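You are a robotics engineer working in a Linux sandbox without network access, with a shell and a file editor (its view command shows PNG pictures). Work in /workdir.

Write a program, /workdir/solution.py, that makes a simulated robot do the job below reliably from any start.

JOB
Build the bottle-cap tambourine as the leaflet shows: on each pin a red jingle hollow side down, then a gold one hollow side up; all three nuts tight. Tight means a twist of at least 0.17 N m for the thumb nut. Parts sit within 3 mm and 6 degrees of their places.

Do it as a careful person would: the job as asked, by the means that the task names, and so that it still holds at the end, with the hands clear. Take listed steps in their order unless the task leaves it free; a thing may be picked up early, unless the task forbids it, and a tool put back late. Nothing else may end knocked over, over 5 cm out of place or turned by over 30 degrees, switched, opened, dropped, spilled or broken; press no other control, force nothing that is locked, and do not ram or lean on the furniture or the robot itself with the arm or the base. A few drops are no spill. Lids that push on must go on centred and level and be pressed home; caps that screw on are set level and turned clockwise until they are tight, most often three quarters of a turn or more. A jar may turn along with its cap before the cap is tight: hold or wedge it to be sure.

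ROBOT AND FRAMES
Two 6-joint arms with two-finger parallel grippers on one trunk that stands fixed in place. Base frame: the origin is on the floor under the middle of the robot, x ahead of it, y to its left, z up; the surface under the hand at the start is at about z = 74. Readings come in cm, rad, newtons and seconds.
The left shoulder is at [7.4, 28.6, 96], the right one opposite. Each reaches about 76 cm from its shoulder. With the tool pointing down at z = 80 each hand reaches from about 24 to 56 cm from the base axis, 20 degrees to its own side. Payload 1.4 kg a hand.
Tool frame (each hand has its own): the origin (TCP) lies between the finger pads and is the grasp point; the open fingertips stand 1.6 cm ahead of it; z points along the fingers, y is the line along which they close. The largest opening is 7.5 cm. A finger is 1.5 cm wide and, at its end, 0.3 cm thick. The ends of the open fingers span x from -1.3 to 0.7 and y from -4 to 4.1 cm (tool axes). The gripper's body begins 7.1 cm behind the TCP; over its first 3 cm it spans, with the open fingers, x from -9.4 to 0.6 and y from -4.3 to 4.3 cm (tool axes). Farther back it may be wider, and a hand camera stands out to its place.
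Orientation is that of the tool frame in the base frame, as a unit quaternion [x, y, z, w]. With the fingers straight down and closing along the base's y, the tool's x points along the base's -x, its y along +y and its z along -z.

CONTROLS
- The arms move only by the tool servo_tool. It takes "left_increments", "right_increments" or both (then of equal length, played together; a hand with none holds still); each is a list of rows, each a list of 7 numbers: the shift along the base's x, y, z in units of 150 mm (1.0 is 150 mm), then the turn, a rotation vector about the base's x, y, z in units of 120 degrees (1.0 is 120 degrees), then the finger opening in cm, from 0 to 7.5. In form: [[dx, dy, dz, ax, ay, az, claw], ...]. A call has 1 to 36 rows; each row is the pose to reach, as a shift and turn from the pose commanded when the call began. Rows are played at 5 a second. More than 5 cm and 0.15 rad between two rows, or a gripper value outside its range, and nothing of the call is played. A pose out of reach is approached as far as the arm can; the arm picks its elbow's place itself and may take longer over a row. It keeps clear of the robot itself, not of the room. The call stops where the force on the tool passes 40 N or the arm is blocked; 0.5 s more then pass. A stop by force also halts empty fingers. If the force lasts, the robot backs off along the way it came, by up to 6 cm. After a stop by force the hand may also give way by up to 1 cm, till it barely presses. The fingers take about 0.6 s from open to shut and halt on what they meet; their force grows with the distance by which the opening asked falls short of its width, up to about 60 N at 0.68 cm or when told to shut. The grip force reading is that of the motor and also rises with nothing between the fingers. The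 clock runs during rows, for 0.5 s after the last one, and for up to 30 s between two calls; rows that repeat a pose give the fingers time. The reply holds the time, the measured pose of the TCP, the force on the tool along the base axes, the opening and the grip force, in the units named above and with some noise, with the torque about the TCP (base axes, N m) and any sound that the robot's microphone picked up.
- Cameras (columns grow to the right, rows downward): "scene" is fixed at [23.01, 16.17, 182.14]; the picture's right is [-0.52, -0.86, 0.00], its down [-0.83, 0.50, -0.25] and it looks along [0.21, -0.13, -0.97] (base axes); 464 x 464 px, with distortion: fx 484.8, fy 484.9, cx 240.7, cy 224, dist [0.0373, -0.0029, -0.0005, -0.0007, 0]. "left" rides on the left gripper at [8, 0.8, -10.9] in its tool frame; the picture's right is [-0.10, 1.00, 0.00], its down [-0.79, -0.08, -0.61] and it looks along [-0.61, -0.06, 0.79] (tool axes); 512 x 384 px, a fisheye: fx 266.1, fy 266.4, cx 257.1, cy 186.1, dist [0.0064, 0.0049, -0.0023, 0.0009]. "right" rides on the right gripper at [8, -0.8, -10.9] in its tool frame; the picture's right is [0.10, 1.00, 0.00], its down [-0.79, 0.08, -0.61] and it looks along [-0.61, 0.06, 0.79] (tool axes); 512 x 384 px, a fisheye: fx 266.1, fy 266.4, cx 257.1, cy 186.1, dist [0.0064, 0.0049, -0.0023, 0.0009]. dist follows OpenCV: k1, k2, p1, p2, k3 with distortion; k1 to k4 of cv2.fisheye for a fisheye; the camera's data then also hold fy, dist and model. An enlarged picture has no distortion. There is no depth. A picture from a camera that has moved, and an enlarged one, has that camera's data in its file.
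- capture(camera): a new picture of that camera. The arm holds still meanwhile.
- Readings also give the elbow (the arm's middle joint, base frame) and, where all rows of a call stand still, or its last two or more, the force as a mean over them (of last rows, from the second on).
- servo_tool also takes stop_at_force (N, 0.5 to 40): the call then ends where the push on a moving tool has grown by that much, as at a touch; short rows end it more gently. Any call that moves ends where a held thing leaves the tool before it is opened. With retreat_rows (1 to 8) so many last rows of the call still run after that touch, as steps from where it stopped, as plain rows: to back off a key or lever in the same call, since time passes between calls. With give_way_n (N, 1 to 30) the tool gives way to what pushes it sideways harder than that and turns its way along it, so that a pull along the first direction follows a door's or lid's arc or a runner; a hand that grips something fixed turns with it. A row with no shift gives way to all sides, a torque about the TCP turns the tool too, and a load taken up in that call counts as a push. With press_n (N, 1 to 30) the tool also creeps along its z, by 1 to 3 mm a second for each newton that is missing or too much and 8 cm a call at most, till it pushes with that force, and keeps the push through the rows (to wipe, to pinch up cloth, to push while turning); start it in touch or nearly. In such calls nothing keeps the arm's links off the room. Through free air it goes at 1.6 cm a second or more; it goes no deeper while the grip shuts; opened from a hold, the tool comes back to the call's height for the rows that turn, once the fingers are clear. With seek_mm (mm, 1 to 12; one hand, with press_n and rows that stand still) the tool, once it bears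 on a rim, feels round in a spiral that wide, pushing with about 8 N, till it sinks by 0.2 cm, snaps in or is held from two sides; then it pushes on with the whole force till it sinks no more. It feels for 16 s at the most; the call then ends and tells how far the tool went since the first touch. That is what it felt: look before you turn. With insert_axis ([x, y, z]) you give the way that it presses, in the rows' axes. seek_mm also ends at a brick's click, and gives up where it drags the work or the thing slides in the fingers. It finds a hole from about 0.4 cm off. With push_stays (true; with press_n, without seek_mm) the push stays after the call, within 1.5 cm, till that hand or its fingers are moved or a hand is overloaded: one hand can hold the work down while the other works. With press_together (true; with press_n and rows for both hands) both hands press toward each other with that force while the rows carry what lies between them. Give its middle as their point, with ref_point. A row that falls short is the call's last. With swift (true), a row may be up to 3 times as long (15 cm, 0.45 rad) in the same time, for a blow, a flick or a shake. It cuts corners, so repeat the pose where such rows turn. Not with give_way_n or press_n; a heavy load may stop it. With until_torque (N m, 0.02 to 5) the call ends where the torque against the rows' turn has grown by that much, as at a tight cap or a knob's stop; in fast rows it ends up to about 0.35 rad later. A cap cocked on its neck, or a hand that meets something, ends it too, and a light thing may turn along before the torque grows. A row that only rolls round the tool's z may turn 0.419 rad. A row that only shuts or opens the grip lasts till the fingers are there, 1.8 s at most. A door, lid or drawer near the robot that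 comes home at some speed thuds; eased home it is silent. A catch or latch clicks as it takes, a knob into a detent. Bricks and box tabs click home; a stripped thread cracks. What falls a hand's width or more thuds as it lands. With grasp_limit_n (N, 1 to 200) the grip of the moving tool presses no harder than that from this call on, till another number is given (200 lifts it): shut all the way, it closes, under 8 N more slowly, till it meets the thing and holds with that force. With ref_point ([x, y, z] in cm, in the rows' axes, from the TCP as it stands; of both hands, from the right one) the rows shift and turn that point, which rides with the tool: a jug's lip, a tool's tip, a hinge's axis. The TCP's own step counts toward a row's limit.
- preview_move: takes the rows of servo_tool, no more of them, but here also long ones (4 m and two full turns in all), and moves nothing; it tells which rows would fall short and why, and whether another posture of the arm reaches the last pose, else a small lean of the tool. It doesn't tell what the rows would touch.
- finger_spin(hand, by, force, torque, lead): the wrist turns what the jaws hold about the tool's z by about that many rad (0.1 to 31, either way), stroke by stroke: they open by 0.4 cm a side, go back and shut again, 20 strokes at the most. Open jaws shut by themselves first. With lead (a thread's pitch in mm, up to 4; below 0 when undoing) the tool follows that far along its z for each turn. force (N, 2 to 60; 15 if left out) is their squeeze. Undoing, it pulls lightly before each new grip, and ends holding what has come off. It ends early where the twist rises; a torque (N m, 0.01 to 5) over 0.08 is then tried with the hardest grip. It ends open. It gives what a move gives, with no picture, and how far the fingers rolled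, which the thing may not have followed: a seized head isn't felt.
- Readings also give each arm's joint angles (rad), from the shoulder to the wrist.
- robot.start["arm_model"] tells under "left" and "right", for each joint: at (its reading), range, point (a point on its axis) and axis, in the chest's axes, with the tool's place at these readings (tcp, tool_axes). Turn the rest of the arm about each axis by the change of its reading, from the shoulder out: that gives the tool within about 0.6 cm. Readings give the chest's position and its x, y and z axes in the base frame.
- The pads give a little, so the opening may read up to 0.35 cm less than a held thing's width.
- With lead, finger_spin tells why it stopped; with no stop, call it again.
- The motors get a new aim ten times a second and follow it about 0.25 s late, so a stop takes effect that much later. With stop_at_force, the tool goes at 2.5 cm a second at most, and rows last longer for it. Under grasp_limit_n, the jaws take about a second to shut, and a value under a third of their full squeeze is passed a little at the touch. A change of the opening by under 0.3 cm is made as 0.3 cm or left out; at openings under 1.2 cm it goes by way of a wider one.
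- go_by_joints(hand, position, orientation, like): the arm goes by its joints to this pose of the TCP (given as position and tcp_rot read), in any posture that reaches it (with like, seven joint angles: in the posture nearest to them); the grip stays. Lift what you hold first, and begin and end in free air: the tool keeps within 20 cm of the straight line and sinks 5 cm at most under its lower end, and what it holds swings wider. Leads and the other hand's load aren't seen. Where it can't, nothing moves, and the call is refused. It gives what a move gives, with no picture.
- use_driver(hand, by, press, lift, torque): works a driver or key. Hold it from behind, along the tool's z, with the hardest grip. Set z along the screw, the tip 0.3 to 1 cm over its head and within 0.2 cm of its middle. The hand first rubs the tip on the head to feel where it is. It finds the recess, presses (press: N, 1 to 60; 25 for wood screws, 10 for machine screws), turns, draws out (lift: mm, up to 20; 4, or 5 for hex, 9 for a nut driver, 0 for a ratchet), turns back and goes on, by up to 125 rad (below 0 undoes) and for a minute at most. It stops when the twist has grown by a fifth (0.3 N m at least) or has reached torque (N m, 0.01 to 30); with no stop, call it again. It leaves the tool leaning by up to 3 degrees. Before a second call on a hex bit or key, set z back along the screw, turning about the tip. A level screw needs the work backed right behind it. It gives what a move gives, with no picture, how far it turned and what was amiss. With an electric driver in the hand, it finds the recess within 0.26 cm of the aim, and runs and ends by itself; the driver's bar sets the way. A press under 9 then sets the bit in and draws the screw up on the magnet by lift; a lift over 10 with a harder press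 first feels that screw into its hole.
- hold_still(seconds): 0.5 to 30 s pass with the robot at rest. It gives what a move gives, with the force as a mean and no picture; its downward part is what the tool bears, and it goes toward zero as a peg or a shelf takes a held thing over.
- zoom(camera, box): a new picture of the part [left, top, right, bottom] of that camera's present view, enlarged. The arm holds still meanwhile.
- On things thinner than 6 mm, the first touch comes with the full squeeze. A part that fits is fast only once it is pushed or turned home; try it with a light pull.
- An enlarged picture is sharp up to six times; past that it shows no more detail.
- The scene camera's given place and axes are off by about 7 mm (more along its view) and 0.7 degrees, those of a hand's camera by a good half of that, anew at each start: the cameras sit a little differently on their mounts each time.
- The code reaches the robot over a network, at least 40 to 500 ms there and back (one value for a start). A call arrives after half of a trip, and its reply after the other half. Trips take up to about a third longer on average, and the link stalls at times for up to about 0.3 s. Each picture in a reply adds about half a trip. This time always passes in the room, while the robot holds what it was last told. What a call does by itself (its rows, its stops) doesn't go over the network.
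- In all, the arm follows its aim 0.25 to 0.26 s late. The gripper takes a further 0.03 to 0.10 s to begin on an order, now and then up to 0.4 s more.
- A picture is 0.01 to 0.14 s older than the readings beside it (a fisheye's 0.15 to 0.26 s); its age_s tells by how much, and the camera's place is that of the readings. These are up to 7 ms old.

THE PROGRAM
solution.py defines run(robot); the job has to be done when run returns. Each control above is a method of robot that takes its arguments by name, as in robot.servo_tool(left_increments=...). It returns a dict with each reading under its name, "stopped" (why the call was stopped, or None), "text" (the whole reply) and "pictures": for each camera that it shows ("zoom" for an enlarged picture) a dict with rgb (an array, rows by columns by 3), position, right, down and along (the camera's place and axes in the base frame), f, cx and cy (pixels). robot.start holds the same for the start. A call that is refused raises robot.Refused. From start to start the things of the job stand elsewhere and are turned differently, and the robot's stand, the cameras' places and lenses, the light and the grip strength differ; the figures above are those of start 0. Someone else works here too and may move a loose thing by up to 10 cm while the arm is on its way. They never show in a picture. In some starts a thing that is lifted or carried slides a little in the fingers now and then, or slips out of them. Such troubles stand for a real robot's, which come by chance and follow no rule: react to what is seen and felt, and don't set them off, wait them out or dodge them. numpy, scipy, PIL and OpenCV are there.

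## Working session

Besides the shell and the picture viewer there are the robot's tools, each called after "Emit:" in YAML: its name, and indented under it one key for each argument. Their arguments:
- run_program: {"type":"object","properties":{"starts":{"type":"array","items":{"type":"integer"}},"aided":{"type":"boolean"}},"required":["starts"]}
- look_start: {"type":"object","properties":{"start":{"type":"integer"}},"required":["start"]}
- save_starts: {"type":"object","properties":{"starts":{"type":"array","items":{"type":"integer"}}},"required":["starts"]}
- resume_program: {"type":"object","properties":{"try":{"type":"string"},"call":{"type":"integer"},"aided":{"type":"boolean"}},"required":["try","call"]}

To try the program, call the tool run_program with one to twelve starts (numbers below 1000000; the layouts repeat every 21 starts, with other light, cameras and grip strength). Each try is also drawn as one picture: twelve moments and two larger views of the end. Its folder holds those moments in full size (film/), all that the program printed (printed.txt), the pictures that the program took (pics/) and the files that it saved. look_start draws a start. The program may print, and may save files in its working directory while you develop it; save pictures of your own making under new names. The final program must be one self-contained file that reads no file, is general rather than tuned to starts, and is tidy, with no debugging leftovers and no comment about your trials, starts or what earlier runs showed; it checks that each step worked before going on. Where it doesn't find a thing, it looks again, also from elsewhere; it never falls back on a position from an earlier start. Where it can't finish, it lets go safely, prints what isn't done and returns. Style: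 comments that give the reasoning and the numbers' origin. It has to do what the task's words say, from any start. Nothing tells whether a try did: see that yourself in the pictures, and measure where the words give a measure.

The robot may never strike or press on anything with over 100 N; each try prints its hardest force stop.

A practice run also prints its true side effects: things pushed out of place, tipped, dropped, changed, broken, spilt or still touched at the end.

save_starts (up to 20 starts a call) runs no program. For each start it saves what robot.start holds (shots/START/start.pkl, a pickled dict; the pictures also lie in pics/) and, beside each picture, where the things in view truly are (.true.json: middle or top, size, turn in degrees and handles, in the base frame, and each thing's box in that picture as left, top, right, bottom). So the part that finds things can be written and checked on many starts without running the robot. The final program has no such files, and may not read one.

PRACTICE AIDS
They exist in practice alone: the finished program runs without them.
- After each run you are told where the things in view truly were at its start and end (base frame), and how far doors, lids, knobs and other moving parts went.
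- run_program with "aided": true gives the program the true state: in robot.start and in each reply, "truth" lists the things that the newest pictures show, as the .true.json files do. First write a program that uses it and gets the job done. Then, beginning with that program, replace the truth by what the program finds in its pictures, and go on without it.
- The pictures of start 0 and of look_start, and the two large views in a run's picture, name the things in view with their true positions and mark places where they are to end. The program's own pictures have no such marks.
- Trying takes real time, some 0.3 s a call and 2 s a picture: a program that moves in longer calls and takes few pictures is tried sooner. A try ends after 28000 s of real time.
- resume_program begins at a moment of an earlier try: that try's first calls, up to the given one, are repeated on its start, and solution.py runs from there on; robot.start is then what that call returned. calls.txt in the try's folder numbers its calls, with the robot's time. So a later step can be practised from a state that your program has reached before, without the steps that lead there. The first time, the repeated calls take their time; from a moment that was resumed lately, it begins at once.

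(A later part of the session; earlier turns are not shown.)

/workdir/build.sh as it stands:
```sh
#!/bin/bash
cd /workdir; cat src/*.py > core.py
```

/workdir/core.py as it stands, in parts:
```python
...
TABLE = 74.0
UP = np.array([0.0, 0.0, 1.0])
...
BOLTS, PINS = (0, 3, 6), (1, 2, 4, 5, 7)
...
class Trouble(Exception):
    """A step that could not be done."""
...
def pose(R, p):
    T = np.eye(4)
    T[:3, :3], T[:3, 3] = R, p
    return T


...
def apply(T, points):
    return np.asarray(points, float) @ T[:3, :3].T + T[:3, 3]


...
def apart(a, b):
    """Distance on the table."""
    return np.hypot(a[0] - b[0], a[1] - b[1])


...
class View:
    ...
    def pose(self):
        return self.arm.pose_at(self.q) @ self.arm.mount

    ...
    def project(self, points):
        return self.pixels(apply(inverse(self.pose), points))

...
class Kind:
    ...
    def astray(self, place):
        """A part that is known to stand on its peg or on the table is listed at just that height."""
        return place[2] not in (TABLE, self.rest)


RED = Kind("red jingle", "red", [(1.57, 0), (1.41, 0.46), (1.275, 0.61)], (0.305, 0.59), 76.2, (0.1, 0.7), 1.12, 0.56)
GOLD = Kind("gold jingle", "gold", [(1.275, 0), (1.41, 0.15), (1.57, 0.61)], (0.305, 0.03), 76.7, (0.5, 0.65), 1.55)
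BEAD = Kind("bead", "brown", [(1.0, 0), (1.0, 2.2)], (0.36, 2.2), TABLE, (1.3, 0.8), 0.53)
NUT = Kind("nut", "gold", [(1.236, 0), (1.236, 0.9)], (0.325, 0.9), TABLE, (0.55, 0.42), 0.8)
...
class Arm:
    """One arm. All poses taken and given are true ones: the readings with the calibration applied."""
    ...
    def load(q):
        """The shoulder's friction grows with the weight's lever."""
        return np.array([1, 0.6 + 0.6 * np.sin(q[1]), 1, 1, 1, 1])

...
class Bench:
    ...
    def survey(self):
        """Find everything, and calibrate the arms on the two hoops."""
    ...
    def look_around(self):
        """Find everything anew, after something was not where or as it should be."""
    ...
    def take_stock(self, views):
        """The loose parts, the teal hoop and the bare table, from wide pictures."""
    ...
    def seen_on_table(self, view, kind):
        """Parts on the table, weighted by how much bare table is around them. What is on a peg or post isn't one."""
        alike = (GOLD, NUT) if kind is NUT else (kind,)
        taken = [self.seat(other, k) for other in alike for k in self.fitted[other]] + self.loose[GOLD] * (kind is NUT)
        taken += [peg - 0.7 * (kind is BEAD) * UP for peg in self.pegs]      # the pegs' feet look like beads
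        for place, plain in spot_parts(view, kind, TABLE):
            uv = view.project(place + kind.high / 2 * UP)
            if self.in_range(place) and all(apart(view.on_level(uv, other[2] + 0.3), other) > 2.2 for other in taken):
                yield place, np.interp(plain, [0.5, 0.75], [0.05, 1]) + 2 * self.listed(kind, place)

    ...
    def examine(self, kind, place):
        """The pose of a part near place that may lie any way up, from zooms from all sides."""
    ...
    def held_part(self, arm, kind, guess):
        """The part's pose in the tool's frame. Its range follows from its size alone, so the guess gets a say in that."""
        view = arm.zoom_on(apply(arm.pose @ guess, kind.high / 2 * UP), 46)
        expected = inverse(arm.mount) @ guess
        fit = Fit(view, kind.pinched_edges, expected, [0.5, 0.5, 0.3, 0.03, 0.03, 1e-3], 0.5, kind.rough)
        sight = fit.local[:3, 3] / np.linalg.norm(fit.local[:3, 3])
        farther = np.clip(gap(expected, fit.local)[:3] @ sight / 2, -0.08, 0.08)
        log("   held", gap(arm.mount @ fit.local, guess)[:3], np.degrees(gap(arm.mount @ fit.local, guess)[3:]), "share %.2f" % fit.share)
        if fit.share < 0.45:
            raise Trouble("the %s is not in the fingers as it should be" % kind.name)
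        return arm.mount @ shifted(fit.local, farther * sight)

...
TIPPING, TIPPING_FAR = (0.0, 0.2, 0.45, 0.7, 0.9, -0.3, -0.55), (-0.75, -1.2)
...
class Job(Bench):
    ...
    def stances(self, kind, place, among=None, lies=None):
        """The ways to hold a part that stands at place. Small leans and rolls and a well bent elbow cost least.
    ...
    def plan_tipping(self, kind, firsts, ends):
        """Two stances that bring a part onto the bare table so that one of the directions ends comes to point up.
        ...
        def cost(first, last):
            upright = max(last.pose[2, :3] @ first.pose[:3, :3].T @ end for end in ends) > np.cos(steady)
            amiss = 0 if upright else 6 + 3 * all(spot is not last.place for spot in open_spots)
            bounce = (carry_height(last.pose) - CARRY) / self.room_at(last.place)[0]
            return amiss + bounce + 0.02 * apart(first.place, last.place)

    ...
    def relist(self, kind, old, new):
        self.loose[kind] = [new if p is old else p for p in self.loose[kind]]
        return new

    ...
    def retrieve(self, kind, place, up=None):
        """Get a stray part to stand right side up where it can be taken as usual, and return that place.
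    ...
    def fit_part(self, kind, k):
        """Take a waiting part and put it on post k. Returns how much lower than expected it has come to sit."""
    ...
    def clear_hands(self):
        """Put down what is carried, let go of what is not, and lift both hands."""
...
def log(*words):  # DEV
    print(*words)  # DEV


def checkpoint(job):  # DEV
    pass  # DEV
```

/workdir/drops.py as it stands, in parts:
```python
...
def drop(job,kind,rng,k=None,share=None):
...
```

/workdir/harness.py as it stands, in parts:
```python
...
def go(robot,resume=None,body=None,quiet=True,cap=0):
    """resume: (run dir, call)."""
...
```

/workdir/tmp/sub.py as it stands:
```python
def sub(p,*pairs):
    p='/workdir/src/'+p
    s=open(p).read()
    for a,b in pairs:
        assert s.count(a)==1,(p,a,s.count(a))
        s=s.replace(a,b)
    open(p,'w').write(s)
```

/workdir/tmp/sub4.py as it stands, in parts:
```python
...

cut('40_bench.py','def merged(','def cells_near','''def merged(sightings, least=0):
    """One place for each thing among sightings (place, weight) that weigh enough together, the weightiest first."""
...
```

```bash
cd /workdir && sed -n 361,700p src/50_job.py
```

```text
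        for kind, place in in_way:
            place = self.retrieve(kind, place) if kind.astray(place) else place
            self.ferry(kind, place, lambda spot: min(apart(spot, w) for w in np.linspace(here, goal, 12)) > HOOP_OUTER + 5)
        self.slide_hoop(flat_pose(goal, yaw_of(self.hoop)), 1.5, np.pi)
        self.settled = self.hoop[:3, 3]

    def slide_plan(self, goal):
        """The arm and grip that take the hoop farthest toward goal, and the share of the way that they manage."""
        hand, discs, plans = hand_points(RING_OPENING), self.obstacles(hoop=False), []
        for lean, G in ring_grips((0, 0.25, 0.5)):
            G = raised(G, CAP * self.capped)
            if clearance(apply(self.hoop @ G, hand_points(RING_WIDTH + 0.2)), self.post_discs(self.hoop)) < 0:
                continue
            for arm in self.arms:
                done = 0
                for share in np.linspace(0, 1, 11):
                    T = between(self.hoop, goal, share) @ G
                    if T[0, 3] < NEAR or arm.bend(T, raised(T, 5)) < 0.5 or clearance(apply(T, hand), discs) < 0.2:
                        break
                    done = share
                if done:
                    plans.append((done - 0.1 * lean + 0.02 * arm.bend(self.hoop @ G), arm, G, done))
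        for _, arm, G, share in sorted(plans, key=lambda plan: -plan[0]):
            way = [raised(self.hoop @ G, 5)] + [between(self.hoop, goal, s) @ G for s in np.linspace(0, share, 4)]
            self.park(arm.other)
            if not any(map(near_trunk, way)) or arm.has_room(*way):
                return arm, G, share
        raise Trouble("no hand can shift the hoop")

    def slide_hoop(self, goal, near, angle):
        """Slide the hoop over the table by its rim, till it is within near (cm) and angle (rad) of goal."""
        for _ in range(6):
            miss = gap(goal, self.hoop)
            if np.linalg.norm(miss[:2]) < near and abs(miss[5]) < angle:
                return
            arm, G, share = self.slide_plan(goal)
            log("slide", miss[:2], "%.0f" % np.degrees(miss[5]), arm.name, "share", share, "t", arm.reply["t"])
            arm.opening = RING_OPENING
            arm.arrive(*arm.way_to(raised(self.hoop @ G, 5), CARRY + 1))
            start = self.refit_hoop(arm.capture(), 1.0)
            start = flat_pose(start[:3, 3], yaw_of(start))
            arm.come_down(start @ G, 2.5)
            arm.grip(30, RING_WIDTH)
            held = inverse(arm.pose) @ self.hoop
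            way = [raised(between(start, goal, s) @ G, 0.1) for s in np.linspace(0, share, 12)[1:]]
            arm.move(*way, pace=2.0, free=False)
            arm.relax()
            slid = arm.pose @ held
            self.hoop = flat_pose([*slid[:2, 3], HOOP_TOP], yaw_of(slid))
            arm.fingers(RING_OPENING)
            arm.move(raised(arm.pose, 5), pace=1.5, rest=1)
            self.refit_hoop(arm.capture(), 1.0)
        raise Trouble("the hoop does not get to its place")

    # -- the teal hoop

    def teal_grip(self, arm):
        """The grip on the teal hoop nearest to the arm."""
        hand, discs = hand_points(RING_OPENING), self.obstacles(self.teal)
        for _, G in sorted(ring_grips((0, 0.2, 0.4)), key=lambda g: (g[0], apart((self.teal @ g[1])[:3, 3], arm.base))):
            T = self.teal @ G
            if (arm.bend(T, raised(T, 8)) > 0.4 and clearance(apply(T, hand), discs) > 0
                    and (not near_trunk(T) or arm.has_room(raised(T, 8), T))):
                return G
        raise Trouble("no hand can take the teal hoop")

    def take_teal(self, arm):
        """Lift the teal hoop; returns its pose in the tool's frame."""
        self.park(arm.other)
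        arm.opening = RING_OPENING
        for height in (6, 2.5):       # the first look shows its holes, between which it is taken
            G = self.teal_grip(arm)
            arm.arrive(*arm.way_to(raised(self.teal @ G, height), CARRY + 1))
            view = arm.capture()
            seen = view.pose @ self.find_teal(view, inverse(view.pose) @ self.teal, 1.0)
            self.teal = flat_pose([*seen[:2, 3], self.teal[2, 3]], yaw_of(seen))
        ring = flat_pose(seen[:3, 3], yaw_of(seen))
        ring = raised(ring, gap(seen @ G, ring @ G)[2])     # after a fall it may lie aslant
        arm.come_down(ring @ G, 2)
        arm.grip(200, RING_WIDTH)
        held = inverse(arm.pose) @ ring
        self.carried = None, Stance(arm, 0, 0, arm.pose), held
        arm.move(raised(arm.pose, 1.5), pace=0.5)
        arm.move(at_height(arm.pose, CARRY + 2), rest=1)
        was = held  # DEV
        held = arm.mount @ self.find_teal(arm.capture(), inverse(arm.mount) @ held, 0.6)
        log("   held", gap(held, was)[:3], np.degrees(gap(held, was)[3:]))
        return held

    def fit_teal(self):
        """Lower the teal hoop over all three bolts at once."""
        self.bring_hoop_near()
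        arm = self.left
        log("teal t", arm.reply["t"])
        held = self.take_teal(arm)
        turns = sorted((held @ flat_pose([0, 0, 0], k * np.pi / 4) for k in range(8)),
                       key=lambda Z: apart((self.hoop @ inverse(Z))[:3, 3], arm.base))
        held = next((Z for Z in turns if arm.bend(*(raised(self.hoop @ inverse(Z), z) for z in (CAP, 9))) > 0.5), None)
        if held is None:
            raise Trouble("the teal hoop cannot be brought over the bolts")
        holes = [post_at(k) - HOOP_THICK * UP for k in BOLTS]
        H = self.hoop
        for _ in range(5):
            entry = raised(flat_pose(H[:3, 3], yaw_of(H)) @ inverse(held), BOLT_HIGH + HOOP_THICK)
            hover = arm.pose_at(arm.sunk(arm.joints_for(entry), held[:3, 3], H[2, 3] + BOLT_HIGH + HOOP_THICK + 0.7))
            arm.arrive(*arm.way_to(hover, CARRY + 2))
            for look in range(4):
                view = arm.capture()
                H = self.refit_hoop(view, least=0.15)
                held = arm.mount @ self.find_teal(view, inverse(arm.mount) @ held, 0.3)
                points, tips = apply(held, holes), apply(H, [post_at(k) + BOLT_HIGH * UP for k in BOLTS])
                miss = np.linalg.norm(arm.landing(arm.q, points, tips), axis=1).max()
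                log("   miss", arm.landing(arm.q, points, tips).ravel(), "heights", (apply(arm.pose, points) - tips)[:, 2])
                if miss < 0.1 or miss > 0.3 or look == 3 or not arm.aim(points, tips, 0.07):
                    break
            if miss > 0.1:
                continue
            point, tip = points.mean(0), tips.mean(0)
            entry = arm.pose_at(arm.sunk(arm.q, point, tip[2]))
            arm.sink(point, tip[2] - 0.5, raised(entry, -1.2))
            view = arm.capture()
            seen = view.pose @ self.find_teal(view, inverse(arm.mount) @ held, 0.6)
            log("   down", (apply(arm.pose, points) - tips)[:, 2], (apply(seen, holes) - tips)[:, 2], arm.reply[arm.name + "_force"])
            if (apply(seen, holes) - tips)[:, 2].max() < -0.3:
                break
            arm.move(raised(arm.pose, 1.5), pace=0.6, free=False)
        else:
            raise Trouble("the teal hoop does not go over the bolts")
        arm.move(raised(entry, -2.2), pace=0.4, free=False)
        arm.fingers(RING_OPENING)
        self.carried, self.capped = None, True
        arm.move(raised(entry, 2), pace=1.2, rest=1)
        self.refit_hoop(arm.capture())

    # -- the nuts

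    def facing(self, k):
        """The hoop's turn that puts bolt k on the right arm's side and a little away from the left hand."""
        return self.right.bearing(self.hoop[:3, 3]) + np.pi + 0.4 - k * np.pi / 4

    def face_bolt(self, k):
        """Bring bolt k to where the upright right hand can roll freely over it."""
        self.bring_hoop_near()
        self.slide_hoop(flat_pose(self.hoop[:3, 3], self.facing(k)), 3.0, 0.25)

    def start_nut(self, k):
        """Set a nut on bolt k. The thread holds it 0.5 cm over the teal hoop; one that slides down has not caught it."""
        self.face_bolt(k)
        self.turned[k] = self.twist[k] = 0.0
        if self.fit_part(NUT, k) > 0.25:
            log("SLID DOWN")
            self.turned[k] = MOST_TURNS

    def reverse_nut(self, k):
        """A nut catches the thread with one face only, and both look alike: take it off again and turn it over."""
        self.face_bolt(k)
        self.fitted[NUT].remove(k)
        self.pending = NUT, k
        place = apply(self.hoop, post_at(k) + (CAP + 0.1) * UP)
        leaning = list(product(self.arms, [max(TIPPING)]))
        spot = self.ferry(NUT, place, lambda spot: any(s.easy and s.roomy for s in self.stances(NUT, spot, leaning)),
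                          [(self.right, 0.0)])
        self.pending = None
        self.retrieve(NUT, spot, -UP)

    def hold_down(self, k):
        """The left fingertips press on the teal hoop opposite bolt k, the hand leaning away from the right one."""
        arm = self.left
        arm.opening = 0

        def touch(R):
            return pose(R, apply(self.hoop, post_at(k + 4) + CAP * UP) - R @ [-0.3, 0, FINGERTIP])

        for yaw in (0, 0.3, 0.6, 0.9):
            R = turn([0, 0, yaw]) @ turn([-0.7, 0, 0]) @ hand_axes(0)
            if arm.bend(touch(R), raised(touch(R), 5)) > 0.6:
                break
        arm.arrive(*arm.way_to(raised(touch(R), 4), CARRY + 2))
        self.refit_hoop(arm.capture(), 2.5, least=0.2)      # the free strokes have pushed it about
        arm.arrive(raised(touch(R), 1.5), pace=1.5)
        arm.move(raised(touch(R), -1.8), pace=0.5, free=False)      # the soft arm makes 7 N of that
        log("   hold", yaw, gap(arm.pose, touch(R))[:3], arm.reply["left_force"])
        if abs(gap(arm.pose, touch(R))[2]) > 0.9:
            raise Trouble("the left hand does not rest on the teal hoop")

    def screw_home(self, k):
        """Run the nut on bolt k down and tighten it, stroke by stroke."""
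        arm, holding, idle = self.right, False, []
        self.face_bolt(k)
        self.park(self.left)
        nut = apply(self.hoop, post_at(k))
        yaw = arm.bearing(nut)

        def grip(roll):
            return NUT.grip(nut, yaw + roll, 0)

        def widest():
            for sweep in (1.8, 1.6, 1.4, 1.1, 0.8):
                if arm.bend(grip(0)) > 0.3 and arm.has_room(*(grip(r) for r in np.linspace(sweep, -sweep, 9))):
                    return sweep
            raise Trouble("the right hand has no room to turn the nut")

        def roll_to(end, pace, height=0.0, **options):
            rolls = np.linspace(roll, end, int(abs(end - roll) / pace) + 2)[1:]
            arm.follow([arm.joints_for(raised(grip(r), height)) for r in rolls], free=False, swift=True, **options)
            return end

        arm.opening, sweep, roll = PART_OPENING, None, 0.0
        while self.turned[k] < MOST_TURNS and self.twist[k] < TWIST:
            turns = self.turned[k]
            nut[2] = HOOP_TOP + CAP + max(0, 0.55 - 0.1 * turns)        # it starts 5.5 mm up; the pitch is 1 mm
            if sweep is None:
                arm.move(*arm.way_to(raised(grip(0), 1.5), CARRY))
                sweep = widest()
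            if turns > 4.9 and not holding:
                self.hoop = shifted(self.hoop, (nut - apply(self.hoop, post_at(k))) * [1, 1, 0])
                self.hold_down(k)
                holding, sweep = True, widest()
            roll = roll_to(sweep, BACK, 0.4, rest=2)
            nut = self.find_part(arm, NUT, nut)
            arm.move(grip(sweep), pace=0.5)
            arm.grip(50 if holding else 12, 2 * NUT.radius)     # the pads pass on about 0.012 N m for each newton
            while roll > 0.01 - sweep and self.twist[k] < TWIST:
                # A seated nut gains 0.07 N m a radian; steps reckoned with 0.12 don't overshoot.
                step = min(roll + sweep, max(0.45, (TWIST - self.twist[k]) / 0.12) if holding else np.inf)
                roll = roll_to(roll - step, FORTH if turns and self.twist[k] < 0.1 else 0.13)
                self.turned[k] += step / (2 * np.pi)
                torque = arm.reply["right_torque"][2]
                if holding:
                    self.twist[k] = max(self.twist[k], torque - np.median(idle or [0.1]))
                else:
                    idle.append(torque)
                log("      turns %.2f" % self.turned[k], "torque %.2f" % torque, gap(arm.pose, grip(roll))[:3], arm.width, "t", arm.reply["t"])
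            arm.relax()
            arm.fingers(PART_OPENING)
        log("TIGHT" if self.twist[k] >= LEAST_TWIST else "LOOSE", k, "idle %.2f" % np.median(idle or [0.1]), "t", arm.reply["t"])
        arm.rise(CARRY)
        self.left.rise(CARRY + 2)
        self.refit_hoop(arm.capture(), 2.5)
        if self.twist[k] < LEAST_TWIST:
            raise Trouble("the nut does not get tight")

    # -- all of it

    def steps_left(self):
        """What the leaflet still asks for, in its order, as (what, how). The nut nearest to the right hand is first."""
        if self.hoop is None:
            return [("finding the parts, and all that follows", self.survey)]
        steps = [("a " + kind.name, partial(self.fit_part, kind, k))
                 for kind in (RED, GOLD, BEAD) for k in POSTS[kind] if k not in self.fitted[kind]]
        if not self.capped:
            steps.append(("the teal hoop", self.fit_teal))
        loose = [k for k in BOLTS if self.twist[k] < LEAST_TWIST]
        for k in sorted(loose, key=lambda k: abs(wrapped(self.facing(k) - yaw_of(self.hoop)))):
            if k not in self.fitted[NUT]:
                steps.append(("a nut", partial(self.start_nut, k)))
            elif self.turned[k] >= MOST_TURNS:
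                steps.append(("turning a nut over", partial(self.reverse_nut, k)))
            steps.append(("tightening a nut", partial(self.screw_home, k)))
        return steps

    def put_back(self):
        """Set a carried part on the table, or the teal hoop where it was taken."""
        kind, stance, _ = self.carried
        arm = stance.arm
        arm.rise(CARRY + 2)
        if kind is None:
            arm.move(*arm.way_to(raised(stance.pose, 1.5), CARRY + 2))
            arm.move(stance.pose, pace=0.5, free=False)
            return arm.fingers(RING_OPENING)
        plan = self.plan_move(kind, [stance], self.free_spots(arm.pose[:3, 3]))
        if plan:
            self.set_down(plan[1])

    def clear_hands(self):
        """Put down what is carried, let go of what is not, and lift both hands."""
        if self.carried:
            arm = self.carried[1].arm
            # What has shifted in the fingers may be jammed on a post, and would lift the hoop with it.
            if arm.width > 1 and not (arm.lost and self.pending):
                with suppress(Trouble):
                    self.put_back()
            self.carried = None
        for arm in self.arms:
            if arm.opening == 0 and arm.width > 0.1:
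                arm.fingers(min(arm.width + 2, 7.5))
            arm.rise(CARRY + 2)
        self.left.regain_track()        # in case the right arm was stopped on its way up

    def build(self):
        """Work through the leaflet. After any trouble the hands are cleared and everything is looked for anew."""
        troubles = 0
        for _ in range(MOST_ATTEMPTS):
            if not self.steps_left() or troubles > MOST_TROUBLES:
                break
            try:
                if troubles:
                    self.clear_hands()
                    self.look_around()
                self.steps_left()[0][1]()
                troubles, self.tried = 0, []
            except Exception as trouble:        # also a refused call, or a fit to a picture that shows nothing
                log("TROUBLE", [what for what, _ in self.steps_left()[:1]], trouble, "" if isinstance(trouble, Trouble) else __import__("traceback").format_exc())
                print("Trouble: %s" % trouble)
                troubles += 1
            checkpoint(self)
        for finish in (self.clear_hands, partial(self.park, self.left), partial(self.park, self.right)):
            with suppress(Exception):       # whatever stops one of these, the others are still worth doing
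                finish()
        undone = [what for what, _ in self.steps_left()]
        print("Not done: " + "; ".join(undone) if undone else "The tambourine is built, with all three nuts tight.")


def run(robot):
    Job(robot).build()


def log(*words):  # DEV
    print(*words)  # DEV


def checkpoint(job):  # DEV
    pass  # DEV
```

```bash
cd /workdir && cat solution.py; echo ------; cat runs/030_start119/solution.py; echo -----; cat tape.py; cat lg.sh; cat pic.py; cat tmp/fp.py; cat tmp/sub.py; ls runs | tail -30; ls runs/032_start191; df -h /workdir | tail -1
```

```text
import sys; sys.path.insert(0,'/workdir')
import harness, core, drops, numpy as np, pickle
from core import *
def body(job):
    rng=np.random.default_rng(int(abs(job.left.q0).sum()*1e4))
    job.survey(); job.bring_hoop_near()
    for kind in (RED,GOLD,RED,GOLD,RED,GOLD):
        try: drops.drop(job,kind,rng)
        except Trouble as t: core.log('TROUBLE',t); job.clear_hands()
    core.checkpoint(job)
    tape=job.left.robot; seen={}; take=Arm.capture
    def note():
        tr=tape.__dict__.get('truth',[])
        if isinstance(tr,dict): tr=tr.get('things') or [t for v in tr.values() for t in v]
        for t in tr: seen[t['name'],tuple(np.round(t['centre'],0))]=t
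    def capture(s):
        v=take(s); note(); return v
    Arm.capture=capture
    views=[]
    for arm in job.arms: views+=job.sweep(arm)
    zooms=job.circle_round(job.right,job.hoop[:3,3])
    close=[]
    for t in list(seen.values()):
        p=np.array(t['centre'])
        if 'jingle' in t['name'] and min(np.linalg.norm(p-g-0.3*UP) for g in job.pegs)>0.8:
            core.log('stray',t)
            arm=min(job.arms,key=lambda a:apart(p,a.base)); job.park(arm.other)
            try: close.append((t,job.circle_round(arm,p+rng.normal(0,0.5,3),60)))
            except Trouble as e: core.log('TROUBLE',e); job.clear_hands()
    with open('data.pkl','wb') as f: harness.P(f).dump((job,views,zooms,list(seen.values()),close))
def run(robot):
    harness.go(robot,body=body,cap=45)
------
import sys; sys.path.insert(0,'/workdir')
import harness, core
from core import *
def run(robot):
    start_nut=Job.start_nut
    def flipped(job,k):
        if not hasattr(job,'flip'):
            job.flip=1; core.log('TEST flip')
            p=min(job.loose[NUT],key=lambda p:min(abs(apart(p,a.base)-38) for a in job.arms))
            ok=lambda s: job.can_hold(NUT,s,list(product(job.arms,[0.9])))
            job.turn_over(p if ok(p) else job.ferry(NUT,p,ok)); core.log('TEST flipped')
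        start_nut(job,k)
    Job.start_nut=flipped
    core.MOST_TROUBLES=5
    harness.go(robot,cap=125)
-----
"""Development only: record the calls of a try, and replay them to rebuild the program's state."""
import pickle, cv2, numpy as np, time, os
def pack(r):
    r=dict(r); ps={}
    for k,p in r.get('pictures',{}).items():
        p=dict(p); p['rgb']=cv2.imencode('.png',p['rgb'],[cv2.IMWRITE_PNG_COMPRESSION,1])[1].tobytes(); ps[k]=p
    r['pictures']=ps; return r
def unpack(r):
    r=dict(r); ps={}
    for k,p in r.get('pictures',{}).items():
        p=dict(p); p['rgb']=cv2.imdecode(np.frombuffer(p['rgb'],np.uint8),1); ps[k]=p
    r['pictures']=ps; return r
def read(path):
    out=[]
    with open(path,'rb') as f:
        while True:
            try: out.append(pickle.load(f))
            except Exception: return out
class End(BaseException): pass
class Tape:
    def __init__(s,robot,old=None,n=0,out='tape.pkl'):
        s.robot=robot; s.Refused=robot.Refused if robot else type('Refused',(Exception,),{})
        s.old=read(old) if old else None; s.n=(n or len(s.old)-1) if old else 0; s.i=0
        s.f=open(out,'wb') if robot else None
        s.start=unpack(s.old[0][2]) if old else robot.start
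        s.put(('start',{},pack(s.start))); s.warned=0; s.cap=0; s.wall0=0; s.t=0
    def put(s,e):
        if s.f: pickle.dump(e,s.f); s.f.flush()
    def __getattr__(s,name):
        if name.startswith('_'): raise AttributeError(name)
        def call(**kw):
            s.i+=1
            if s.i<=s.n:
                e=s.old[s.i]
                if e[0]!=name: print('TAPE MISMATCH',s.i,e[0],name); raise End()
                s.put(e)
                if isinstance(e[2],str): raise s.Refused(e[2])
                r=unpack(e[2])
            else:
                if not s.robot: raise End()
                try: r=getattr(s.robot,name)(**kw)
                except s.Refused as x:
                    s.put((name,kw,str(x))); raise
                s.put((name,kw,dict(pack(r),wall=os.fstat(s.f.fileno()).st_mtime)))
                s.wall0=s.wall0 or os.fstat(s.f.fileno()).st_mtime
                if s.cap and os.fstat(s.f.fileno()).st_mtime-s.wall0>s.cap*60: raise End()
            s.t=r.get('t',s.t)
            if r.get('truth'): s.truth=r['truth']
            return r
        return call
#!/bin/bash
# lg.sh start from to [extra filter]
D=$(ls -d /workdir/runs/*_start$1 | tail -1); echo "== $D"
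awk -v a=$2 -v b=$3 '{n=substr($1,2)+0} n>=a&&n<=b' $D/log.txt | grep -vE "checkpoint|\] (red jingle|gold jingle|teal|nut|bead) \[|${4:-xxxx}" | cut -c1-${W:-130} | tr -s ' '
"""pic.py size cols run:call,call ... : montage of the pictures taken at those calls (run = start number or folder)."""
import sys,glob,cv2,numpy as np
from tape import read,unpack
size,cols=int(sys.argv[1]),int(sys.argv[2]); ims=[]
for a in sys.argv[3:]:
    r,cs=a.split(':'); d='/workdir/runs/'+r if '_' in r else sorted(glob.glob('/workdir/runs/*_start'+r))[-1]; tp=read(d+'/tape.pkl')
    for c in cs.split(','):
        im=next(list(unpack(e[2])['pictures'].values()) for e in tp[int(c):] if e[0] in ('zoom','capture'))[0]['rgb'][...,::-1]; s=size/max(im.shape[:2]); im=cv2.resize(im,None,fx=s,fy=s,interpolation=cv2.INTER_AREA)
        cv2.putText(im,r[-2:]+':'+c,(3,14),0,0.5,(0,255,0),1); ims.append(im)
h=max(i.shape[0] for i in ims); M=np.zeros((h*((len(ims)+cols-1)//cols),size*cols,3),np.uint8)
for k,i in enumerate(ims): M[k//cols*h:k//cols*h+i.shape[0],k%cols*size:k%cols*size+i.shape[1]]=i
cv2.imwrite('/workdir/tmp/m.png',M)
"""fp.py size cols run:name,name ... : montage of saved pictures of a run."""
import sys,glob,cv2,numpy as np
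size,cols=int(sys.argv[1]),int(sys.argv[2]); ims=[]
for a in sys.argv[3:]:
    r,cs=a.split(':'); d=sorted(glob.glob('/workdir/runs/*_start'+r))[-1]
    fs=sorted(glob.glob(d+'/pics/*.png'),key=lambda f:int(f.split('/')[-1].split('_')[0]))
    for c in cs.split(','):
        f=fs[int(c)] if c[0]=='-' else glob.glob(d+'/pics/%03d_*.png'%int(c))[0]
        im=cv2.imread(f); s=size/max(im.shape[:2]); im=cv2.resize(im,None,fx=s,fy=s,interpolation=cv2.INTER_AREA)
        cv2.putText(im,r+':'+f.split('/')[-1][:-4],(3,14),0,0.5,(0,255,0),1); ims.append(im)
h=max(i.shape[0] for i in ims); M=np.zeros((h*((len(ims)+cols-1)//cols),size*cols,3),np.uint8)
for k,i in enumerate(ims): M[k//cols*h:k//cols*h+i.shape[0],k%cols*size:k%cols*size+i.shape[1]]=i
cv2.imwrite('/workdir/tmp/m.png',M)
def sub(p,*pairs):
    p='/workdir/src/'+p
    s=open(p).read()
    for a,b in pairs:
        assert s.count(a)==1,(p,a,s.count(a))
        s=s.replace(a,b)
    open(p,'w').write(s)
030_start121
030_start122
030_start123
030_start124
030_start125
030_start129
030_start130
030_start136
031_start137
031_start138
031_start139
031_start140
031_start141
031_start142
031_start143
031_start144
031_start145
031_start146
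031_start147
031_start148
032_start191
032_start192
032_start193
032_start194
032_start195
032_start196
032_start197
032_start198
032_start199
032_start200
calls.txt
ck_103.pkl
ck_start.pkl
film
film.png
log.txt
pics
printed.txt
solution.py
tape.pkl
/dev/vda        252G   11G   71G  14% /
```

```bash
cd /workdir && ./build.sh && cat > tmp/off1.py <<'EOF'
import sys,glob,time; sys.path.insert(0,'/workdir')
import harness, core, numpy as np
from core import *
core.log=lambda *w:print('   ',*w) if 'stray' in str(w[0]) else None
for d in sorted(glob.glob('/workdir/runs/032_start*/data.pkl'))[:int(sys.argv[1])]:
    job,views,zooms,truth,close=harness.load(d,None)
    print(d)
    job.stocked=True
    job.park=lambda arm:None
    Arm.has_room=lambda s,*p:True
    t=time.time(); job.take_stock(views); print('  stock %.1f s'%(time.time()-t))
    for tr,vs in close:
        kind=RED if tr['name'].startswith('red') or 'red' in tr['name'] else GOLD
        c=np.array(tr['centre'])
        cand=[p for p in job.loose[kind] if kind.astray(p)]
        place=min(cand,key=lambda p:apart(p,c),default=None)
        print('  truth',tr['name'],c,tr.get('tilt'),'->',place)
        if place is None or apart(place,c)>3 or len(vs)<2: continue
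        job.circle_round=lambda *a,**k:vs
        t=time.time()
        try: lies=job.examine(kind,place)
        except Trouble as e: print('   ',e); continue
        t1=time.time()
        axis,(x,y,z)=lies[:3,2],apply(lies,kind.middle)-kind.middle
        place=job.relist(kind,place,np.array([x,y,z if z>TABLE+0.5 else TABLE]))
        firsts=job.stances(kind,place,product(job.arms,TIPPING),lies)
        if axis[2]>0.97 and (job.stances(kind,place) or not firsts): print('     upright',len(job.stances(kind,place)),len(firsts)); continue
        plan=firsts and job.plan_tipping(kind,firsts,[axis])
        if not plan: print('     NO PLAN',axis,len(firsts)); continue
        a,b=plan; end=b.pose[:3,:3]@a.pose[:3,:3].T@axis
        print('     axis',axis,a.arm.name,'leans',a.lean,b.lean,'cost %.1f %.1f'%(a.cost,b.cost),'end %.2f'%np.arccos(end[2]),b.place,'%.1f %.1f s'%(t1-t,time.time()-t1))
EOF
./py tmp/off1.py 10
```

```text
/workdir/runs/032_start192/data.pkl
        stray red jingle 38.5 1.5 74.3 votes 8.4
        stray red jingle 40.5 -15.0 76.8 votes 6.5
        stray red jingle 42.0 -25.0 76.3 votes 5.2
        stray gold jingle 45.0 -19.5 76.8 votes 4.3
        stray gold jingle 43.0 -13.0 76.3 votes 4.0
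        stray gold jingle 43.0 -17.5 75.8 votes 2.3
  stock 4.9 s
  truth red jingle [39.3  1.3 74.3] 0 -> [38.5   1.5  73.99]
     upright 120 78
  truth gold jingle [ 45.6 -19.8  76.5] 54 -> [ 45.   -19.5   76.49]
     axis [-0.72  0.36  0.59] right leans 0.0 -0.3 cost 0.7 0.3 end 0.64 [ 32.5 -30.   74. ] 0.9 8.7 s
  truth red jingle [ 42.2 -25.3  76.4] 34 -> [ 42.   -25.    75.99]
     axis [0.45 0.31 0.84] right leans -0.3 -0.3 cost 0.5 0.3 end 0.58 [ 32.5 -30.   74. ] 0.9 4.7 s
  truth gold jingle [ 43.3 -18.2  75.5] 0 -> [ 43.   -17.5   75.49]
     axis [ 0.   -0.02  1.  ] right leans 0.7 -0.3 cost 6.3 0.3 end 1.01 [ 32.5 -30.   74. ] 0.8 11.5 s
  truth gold jingle [ 43.5 -13.5  75.5] 0 -> [ 43.   -13.    75.99]
     axis [-0.01 -0.02  1.  ] right leans 0.7 -0.3 cost 4.3 0.3 end 0.99 [ 32.5 -30.   74. ] 1.0 12.1 s
/workdir/runs/032_start193/data.pkl
        stray red jingle 38.0 -3.5 74.8 votes 7.5
        stray red jingle 47.0 -24.5 76.3 votes 6.6
        stray red jingle 47.5 -29.0 76.3 votes 6.4
        stray gold jingle 39.0 1.5 74.8 votes 6.4
        stray gold jingle 51.0 -24.0 76.8 votes 6.0
        stray gold jingle 55.5 -13.0 74.8 votes 4.0
  stock 4.8 s
  truth red jingle [38.  -2.3 75. ] 27 -> [38.   -3.5  74.49]
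     axis [0.15 0.39 0.91] right leans 0.2 0.0 cost 0.6 0.2 end 0.63 [ 35. -15.  74.] 0.8 16.6 s
  truth gold jingle [39.3  2.5 74.3] 0 -> [39.    1.5  74.49]
     upright 101 80
  truth red jingle [ 47.1 -17.7  76.5] 0 -> [ 47.   -24.5   75.99]
  truth gold jingle [ 52.6 -17.   77. ] 0 -> [ 55.5  -13.    74.49]
  truth red jingle [ 47.7 -22.8  76.5] 0 -> [ 47.   -24.5   75.99]
     upright 10 42
  truth gold jingle [ 51.9 -22.3  76.5] 58 -> [ 51.   -24.    76.49]
     axis [-0.84 -0.1   0.53] right leans 0.0 0.0 cost 0.2 0.2 end 1.01 [ 37.5 -25.   74. ] 0.9 9.2 s
  truth red jingle [ 48.2 -27.1  76.4] 36 -> [ 47.5  -29.    75.99]
     axis [-0.01  0.56  0.83] right leans 0.0 0.0 cost 0.8 0.2 end 0.60 [ 40. -35.  74.] 0.8 9.6 s
  truth gold jingle [ 55.8 -11.1  75. ] 34 -> [ 55.5  -13.    74.49]
     axis [0.55 0.04 0.83] right leans 0.45 0.0 cost 0.6 0.2 end 1.04 [ 37.5 -20.   74. ] 0.7 10.0 s
  truth red jingle [ 48.9 -33.2  76.5] 0 -> [ 47.45 -28.67  76.05]
  truth gold jingle [ 54.5 -32.5  77. ] 0 -> [ 51.23 -23.97  76.14]
/workdir/runs/032_start196/data.pkl
        stray red jingle 49.5 -12.5 74.8 votes 5.9
        stray red jingle 38.0 -27.0 75.8 votes 4.4
        stray red jingle 39.0 -33.5 75.8 votes 3.7
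        stray gold jingle 41.0 -22.0 74.3 votes 4.5
        stray gold jingle 44.5 -36.5 75.3 votes 3.2
        stray gold jingle 41.5 -26.0 75.8 votes 3.1
  stock 4.7 s
  truth red jingle [ 39.8 -26.7  76.4] 35 -> [ 38.   -27.    75.49]
     axis [0.5  0.23 0.84] right leans 0.0 0.0 cost 0.3 0.2 end 0.58 [ 32.5 -17.5  74. ] 0.9 3.5 s
  truth gold jingle [ 44.4 -28.1  77. ] 0 -> [ 41.5  -26.    75.49]
  truth red jingle [ 51.3 -12.   74.8] 18 -> [ 49.5  -12.5   74.49]
     axis [ 0.2  -0.25  0.95] right leans 0.0 0.0 cost 0.7 0.2 end 0.33 [ 50. -20.  74.] 0.8 6.6 s
  truth gold jingle [ 42.8 -21.3  74.3] 180 -> [ 41.   -22.    73.99]
     axis [-0.01  0.   -1.  ] right leans 0.9 -0.75 cost 1.3 1.4 end 1.48 [ 47.5 -20.   74. ] 0.9 7.9 s
  truth red jingle [ 36.9 -37.2  76.5] 0 -> [ 39.   -33.5   75.49]
  truth gold jingle [ 43.4 -25.5  75.5] 0 -> [ 41.5  -26.    75.49]
     axis [ 0.1  -0.05  0.99] right leans 0.0 0.0 cost 1.7 0.2 end 0.11 [ 47.5 -20.   74. ] 0.8 8.5 s
  truth red jingle [ 35.9 -42.3  76.5] 0 -> [ 39.   -33.5   75.49]
  truth gold jingle [ 46.7 -35.7  75. ] 37 -> [ 44.5  -36.5   74.99]
     axis [ 0.6  -0.19  0.78] right leans 0.45 0.0 cost 3.7 0.2 end 1.13 [ 50.  -42.5  74. ] 0.9 3.7 s
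  truth red jingle [ 40.9 -32.8  75.5] 180 -> [ 39.   -33.5   75.49]
     axis [ 0.02  0.01 -1.  ] right leans 0.0 0.0 cost 0.2 0.2 end 3.12 [ 50.  -42.5  74. ] 1.0 4.5 s
  truth gold jingle [ 40.4 -48.5  77. ] 0 -> [ 44.54 -36.18  74.65]
/workdir/runs/032_start197/data.pkl
        stray red jingle 48.0 -32.5 76.3 votes 6.5
        stray red jingle 51.5 -27.0 76.3 votes 6.3
        stray red jingle 49.0 -16.5 75.3 votes 1.3
        stray gold jingle 47.0 -2.5 74.8 votes 5.7
        stray gold jingle 53.0 -32.0 75.8 votes 5.4
        stray gold jingle 57.0 -16.0 74.3 votes 2.3
  stock 4.5 s
  truth red jingle [ 47.8 -15.7  76.5] 40 -> [ 49.   -16.5   74.99]
     axis [0.42 0.52 0.74] right leans 0.0 0.0 cost 0.4 0.2 end 0.73 [ 37.5 -15.   74. ] 0.9 5.6 s
  truth gold jingle [47.2 -3.  75.2] 180 -> [47.   -2.5  74.49]
     axis [-0.01 -0.01 -1.  ] left leans 0.9 -0.75 cost 1.1 1.1 end 1.49 [32.5 20.  74. ] 0.9 11.4 s
  truth gold jingle [ 52.8 -31.9  76.6] 63 -> [ 53.   -32.    75.49]
     axis [-0.9  -0.04  0.43] right leans 0.0 0.0 cost 0.3 0.2 end 1.13 [ 40.  -37.5  74. ] 1.0 5.4 s
  truth red jingle [ 51.3 -27.1  76.3] 30 -> [ 51.5  -27.    75.99]
     axis [-0.49 -0.08  0.87] right leans 0.0 0.0 cost 0.2 0.2 end 0.52 [ 40.  -37.5  74. ] 0.9 5.7 s
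  truth gold jingle [ 56.5 -15.4  74.9] 29 -> [ 57.   -16.    73.99]
     axis [0.47 0.04 0.88] right leans 0.2 0.0 cost 0.9 0.2 end 0.70 [ 37.5 -15.   74. ] 0.9 5.2 s
/workdir/runs/032_start198/data.pkl
        stray red jingle 50.5 2.0 75.3 votes 8.2
        stray red jingle 53.5 -18.0 76.3 votes 7.7
        stray red jingle 45.5 -18.0 74.3 votes 4.9
        stray gold jingle 49.5 -4.0 75.3 votes 6.4
        stray gold jingle 55.0 -6.0 74.8 votes 5.5
        stray gold jingle 57.0 -20.5 75.8 votes 5.5
  stock 4.7 s
  truth gold jingle [54.9 -5.2 74.3] 0 -> [55.   -6.   74.49]
     upright 8 23
  truth red jingle [ 53.3 -17.   76.4] 35 -> [ 53.5  -18.    75.99]
     axis [-0.56 -0.15  0.81] right leans 0.2 0.0 cost 0.4 0.0 end 0.42 [ 37.5 -17.5  74. ] 0.9 7.7 s
  truth gold jingle [ 56.9 -20.   75.5] 0 -> [ 57.   -20.5   75.49]
     axis [-0.  0.  1.] right leans 0.2 0.0 cost 0.9 0.0 end 0.20 [ 37.5 -20.   74. ] 0.9 10.0 s
  truth red jingle [50.1  2.5 75.2] 0 -> [50.5   2.   74.99]
     axis [-0.01  0.01  1.  ] left leans 0.45 0.0 cost 0.5 0.0 end 0.44 [47.5 15.  74. ] 1.0 19.5 s
  truth gold jingle [49.4 -3.5 75.2] 0 -> [49.5  -4.   74.99]
     axis [ 0. -0.  1.] right leans 0.45 0.0 cost 0.5 0.0 end 0.45 [ 37.5 -17.5  74. ] 0.9 19.5 s
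  truth red jingle [ 45.4 -17.6  74.3] 180 -> [ 45.5  -18.    73.99]
     axis [ 0.02  0.01 -1.  ] right leans 0.0 0.0 cost 0.0 0.0 end 3.12 [ 35.  -17.5  74. ] 1.0 20.5 s
/workdir/runs/032_start199/data.pkl
        stray red jingle 42.0 -17.5 75.3 votes 7.0
        stray red jingle 41.5 -3.0 75.3 votes 6.7
        stray red jingle 40.5 -14.0 75.8 votes 6.2
        stray gold jingle 41.0 4.0 74.8 votes 6.0
        stray gold jingle 44.0 -25.0 75.8 votes 5.5
        stray gold jingle 39.5 -8.0 75.8 votes 4.9
  stock 4.4 s
  truth red jingle [ 37.1 -11.8  76.5] 0 -> [ 40.5  -14.    75.49]
  truth gold jingle [40.3 -8.7 75.5] 0 -> [39.5  -8.   75.49]
     upright 5 75
  truth red jingle [42.5 -3.9 75.2] 0 -> [41.5  -3.   74.99]
     axis [ 0.01 -0.02  1.  ] right leans 0.0 0.0 cost 0.2 0.2 end 0.02 [ 30. -20.  74.] 0.9 15.1 s
  truth gold jingle [42.4  2.9 74.3] 0 -> [41.    4.   74.49]
     upright 2 77
  truth red jingle [ 42.7 -18.3  75.5] 0 -> [ 42.   -17.5   74.99]
     axis [-0.01  0.    1.  ] right leans 0.45 0.0 cost 1.1 0.2 end 0.45 [ 30. -20.  74.] 0.9 12.1 s
  truth gold jingle [ 45.7 -19.9  77. ] 0 -> [ 44.   -25.    75.49]
  truth red jingle [ 41.4 -14.6  75.5] 180 -> [ 40.5  -14.    75.49]
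     axis [ 0.01 -0.01 -1.  ] right leans 0.7 0.0 cost 0.9 0.2 end 2.45 [ 30. -20.  74.] 0.7 10.5 s
  truth gold jingle [ 44.4 -25.6  75.5] 180 -> [ 44.   -25.    75.49]
     axis [ 0.  0. -1.] right leans 0.0 0.0 cost 0.2 0.2 end 3.14 [ 32.5 -27.5  74. ] 0.7 10.0 s
  truth red jingle [ 43.7 -31.5  76.5] 0 -> [ 41.98 -17.31  75.42]
  truth gold jingle [ 49.  -29.7  77. ] 0 -> [ 43.9  -24.66  75.38]
/workdir/runs/032_start200/data.pkl
        stray
```

```bash
cd /workdir && cat > tmp/e.py <<'EOF'
from sub import sub
sub('50_job.py',("""            upright = max(last.pose[2, :3] @ first.pose[:3, :3].T @ end for end in ends) > np.cos(steady)
            amiss = 0 if upright else 6 + 3 * all(spot is not last.place for spot in open_spots)
""","""            tilt = np.arccos(min(1, max(last.pose[2, :3] @ first.pose[:3, :3].T @ end for end in ends)))
            amiss = 1.2 * tilt if tilt < steady else 8 + 3 * all(spot is not last.place for spot in open_spots)
"""))
sub('40_bench.py',("view.project(place + kind.high / 2 * UP)","view.project(place + kind.middle)"),("apply(arm.pose @ guess, kind.high / 2 * UP)","apply(arm.pose @ guess, kind.middle)"))
EOF
(cd tmp && python3 e.py) && ./build.sh && cat > solution.py <<'EOF'
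import sys; sys.path.insert(0,'/workdir')
import harness, core, drops, numpy as np, traceback
from core import *
def attempt(job,fn,done,first=True,n=4):
    for i in range(n):
        try:
            if i or first: job.clear_hands(); job.look_around()
            if not done(): fn()
            core.log('OK after',i,'t',job.left.reply['t'],job.right.reply['t']); job.tried=[]
            return True
        except Exception as t:
            core.log('TROUBLE',t,'' if isinstance(t,Trouble) else traceback.format_exc()); print('Trouble',str(t)[:80])
        finally: core.checkpoint(job)
    core.log('GAVE UP'); print('GAVE UP')
def body(job):
    rng=np.random.default_rng(int(abs(job.left.q0).sum()*1e4))
    job.survey(); attempt(job,job.bring_hoop_near,lambda:False,False)
    pins=list(rng.permutation(PINS)); bolt=int(rng.choice(BOLTS))
    for kind,k in ((RED,pins[0]),(GOLD,pins[0]),(BEAD,bolt),(NUT,0),(RED,pins[1])):
        k=int(k)
        try: drops.drop(job,kind,rng,k=k,share=rng.uniform(0.25,0.9))
        except Trouble as t: core.log('TROUBLE in drop',t)
        core.checkpoint(job)
        if kind is NUT:
            def fn():
                if len(job.loose[NUT])<3: raise Trouble('nut missing')
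                for p in list(job.loose[NUT]):
                    if NUT.astray(p): job.retrieve(NUT,p)
            attempt(job,fn,lambda:False)
        else: attempt(job,lambda:job.fit_part(kind,k),lambda:k in job.fitted[kind])
def run(robot):
    harness.go(robot,body=body,cap=40)
EOF
```

```text
(no output)
```

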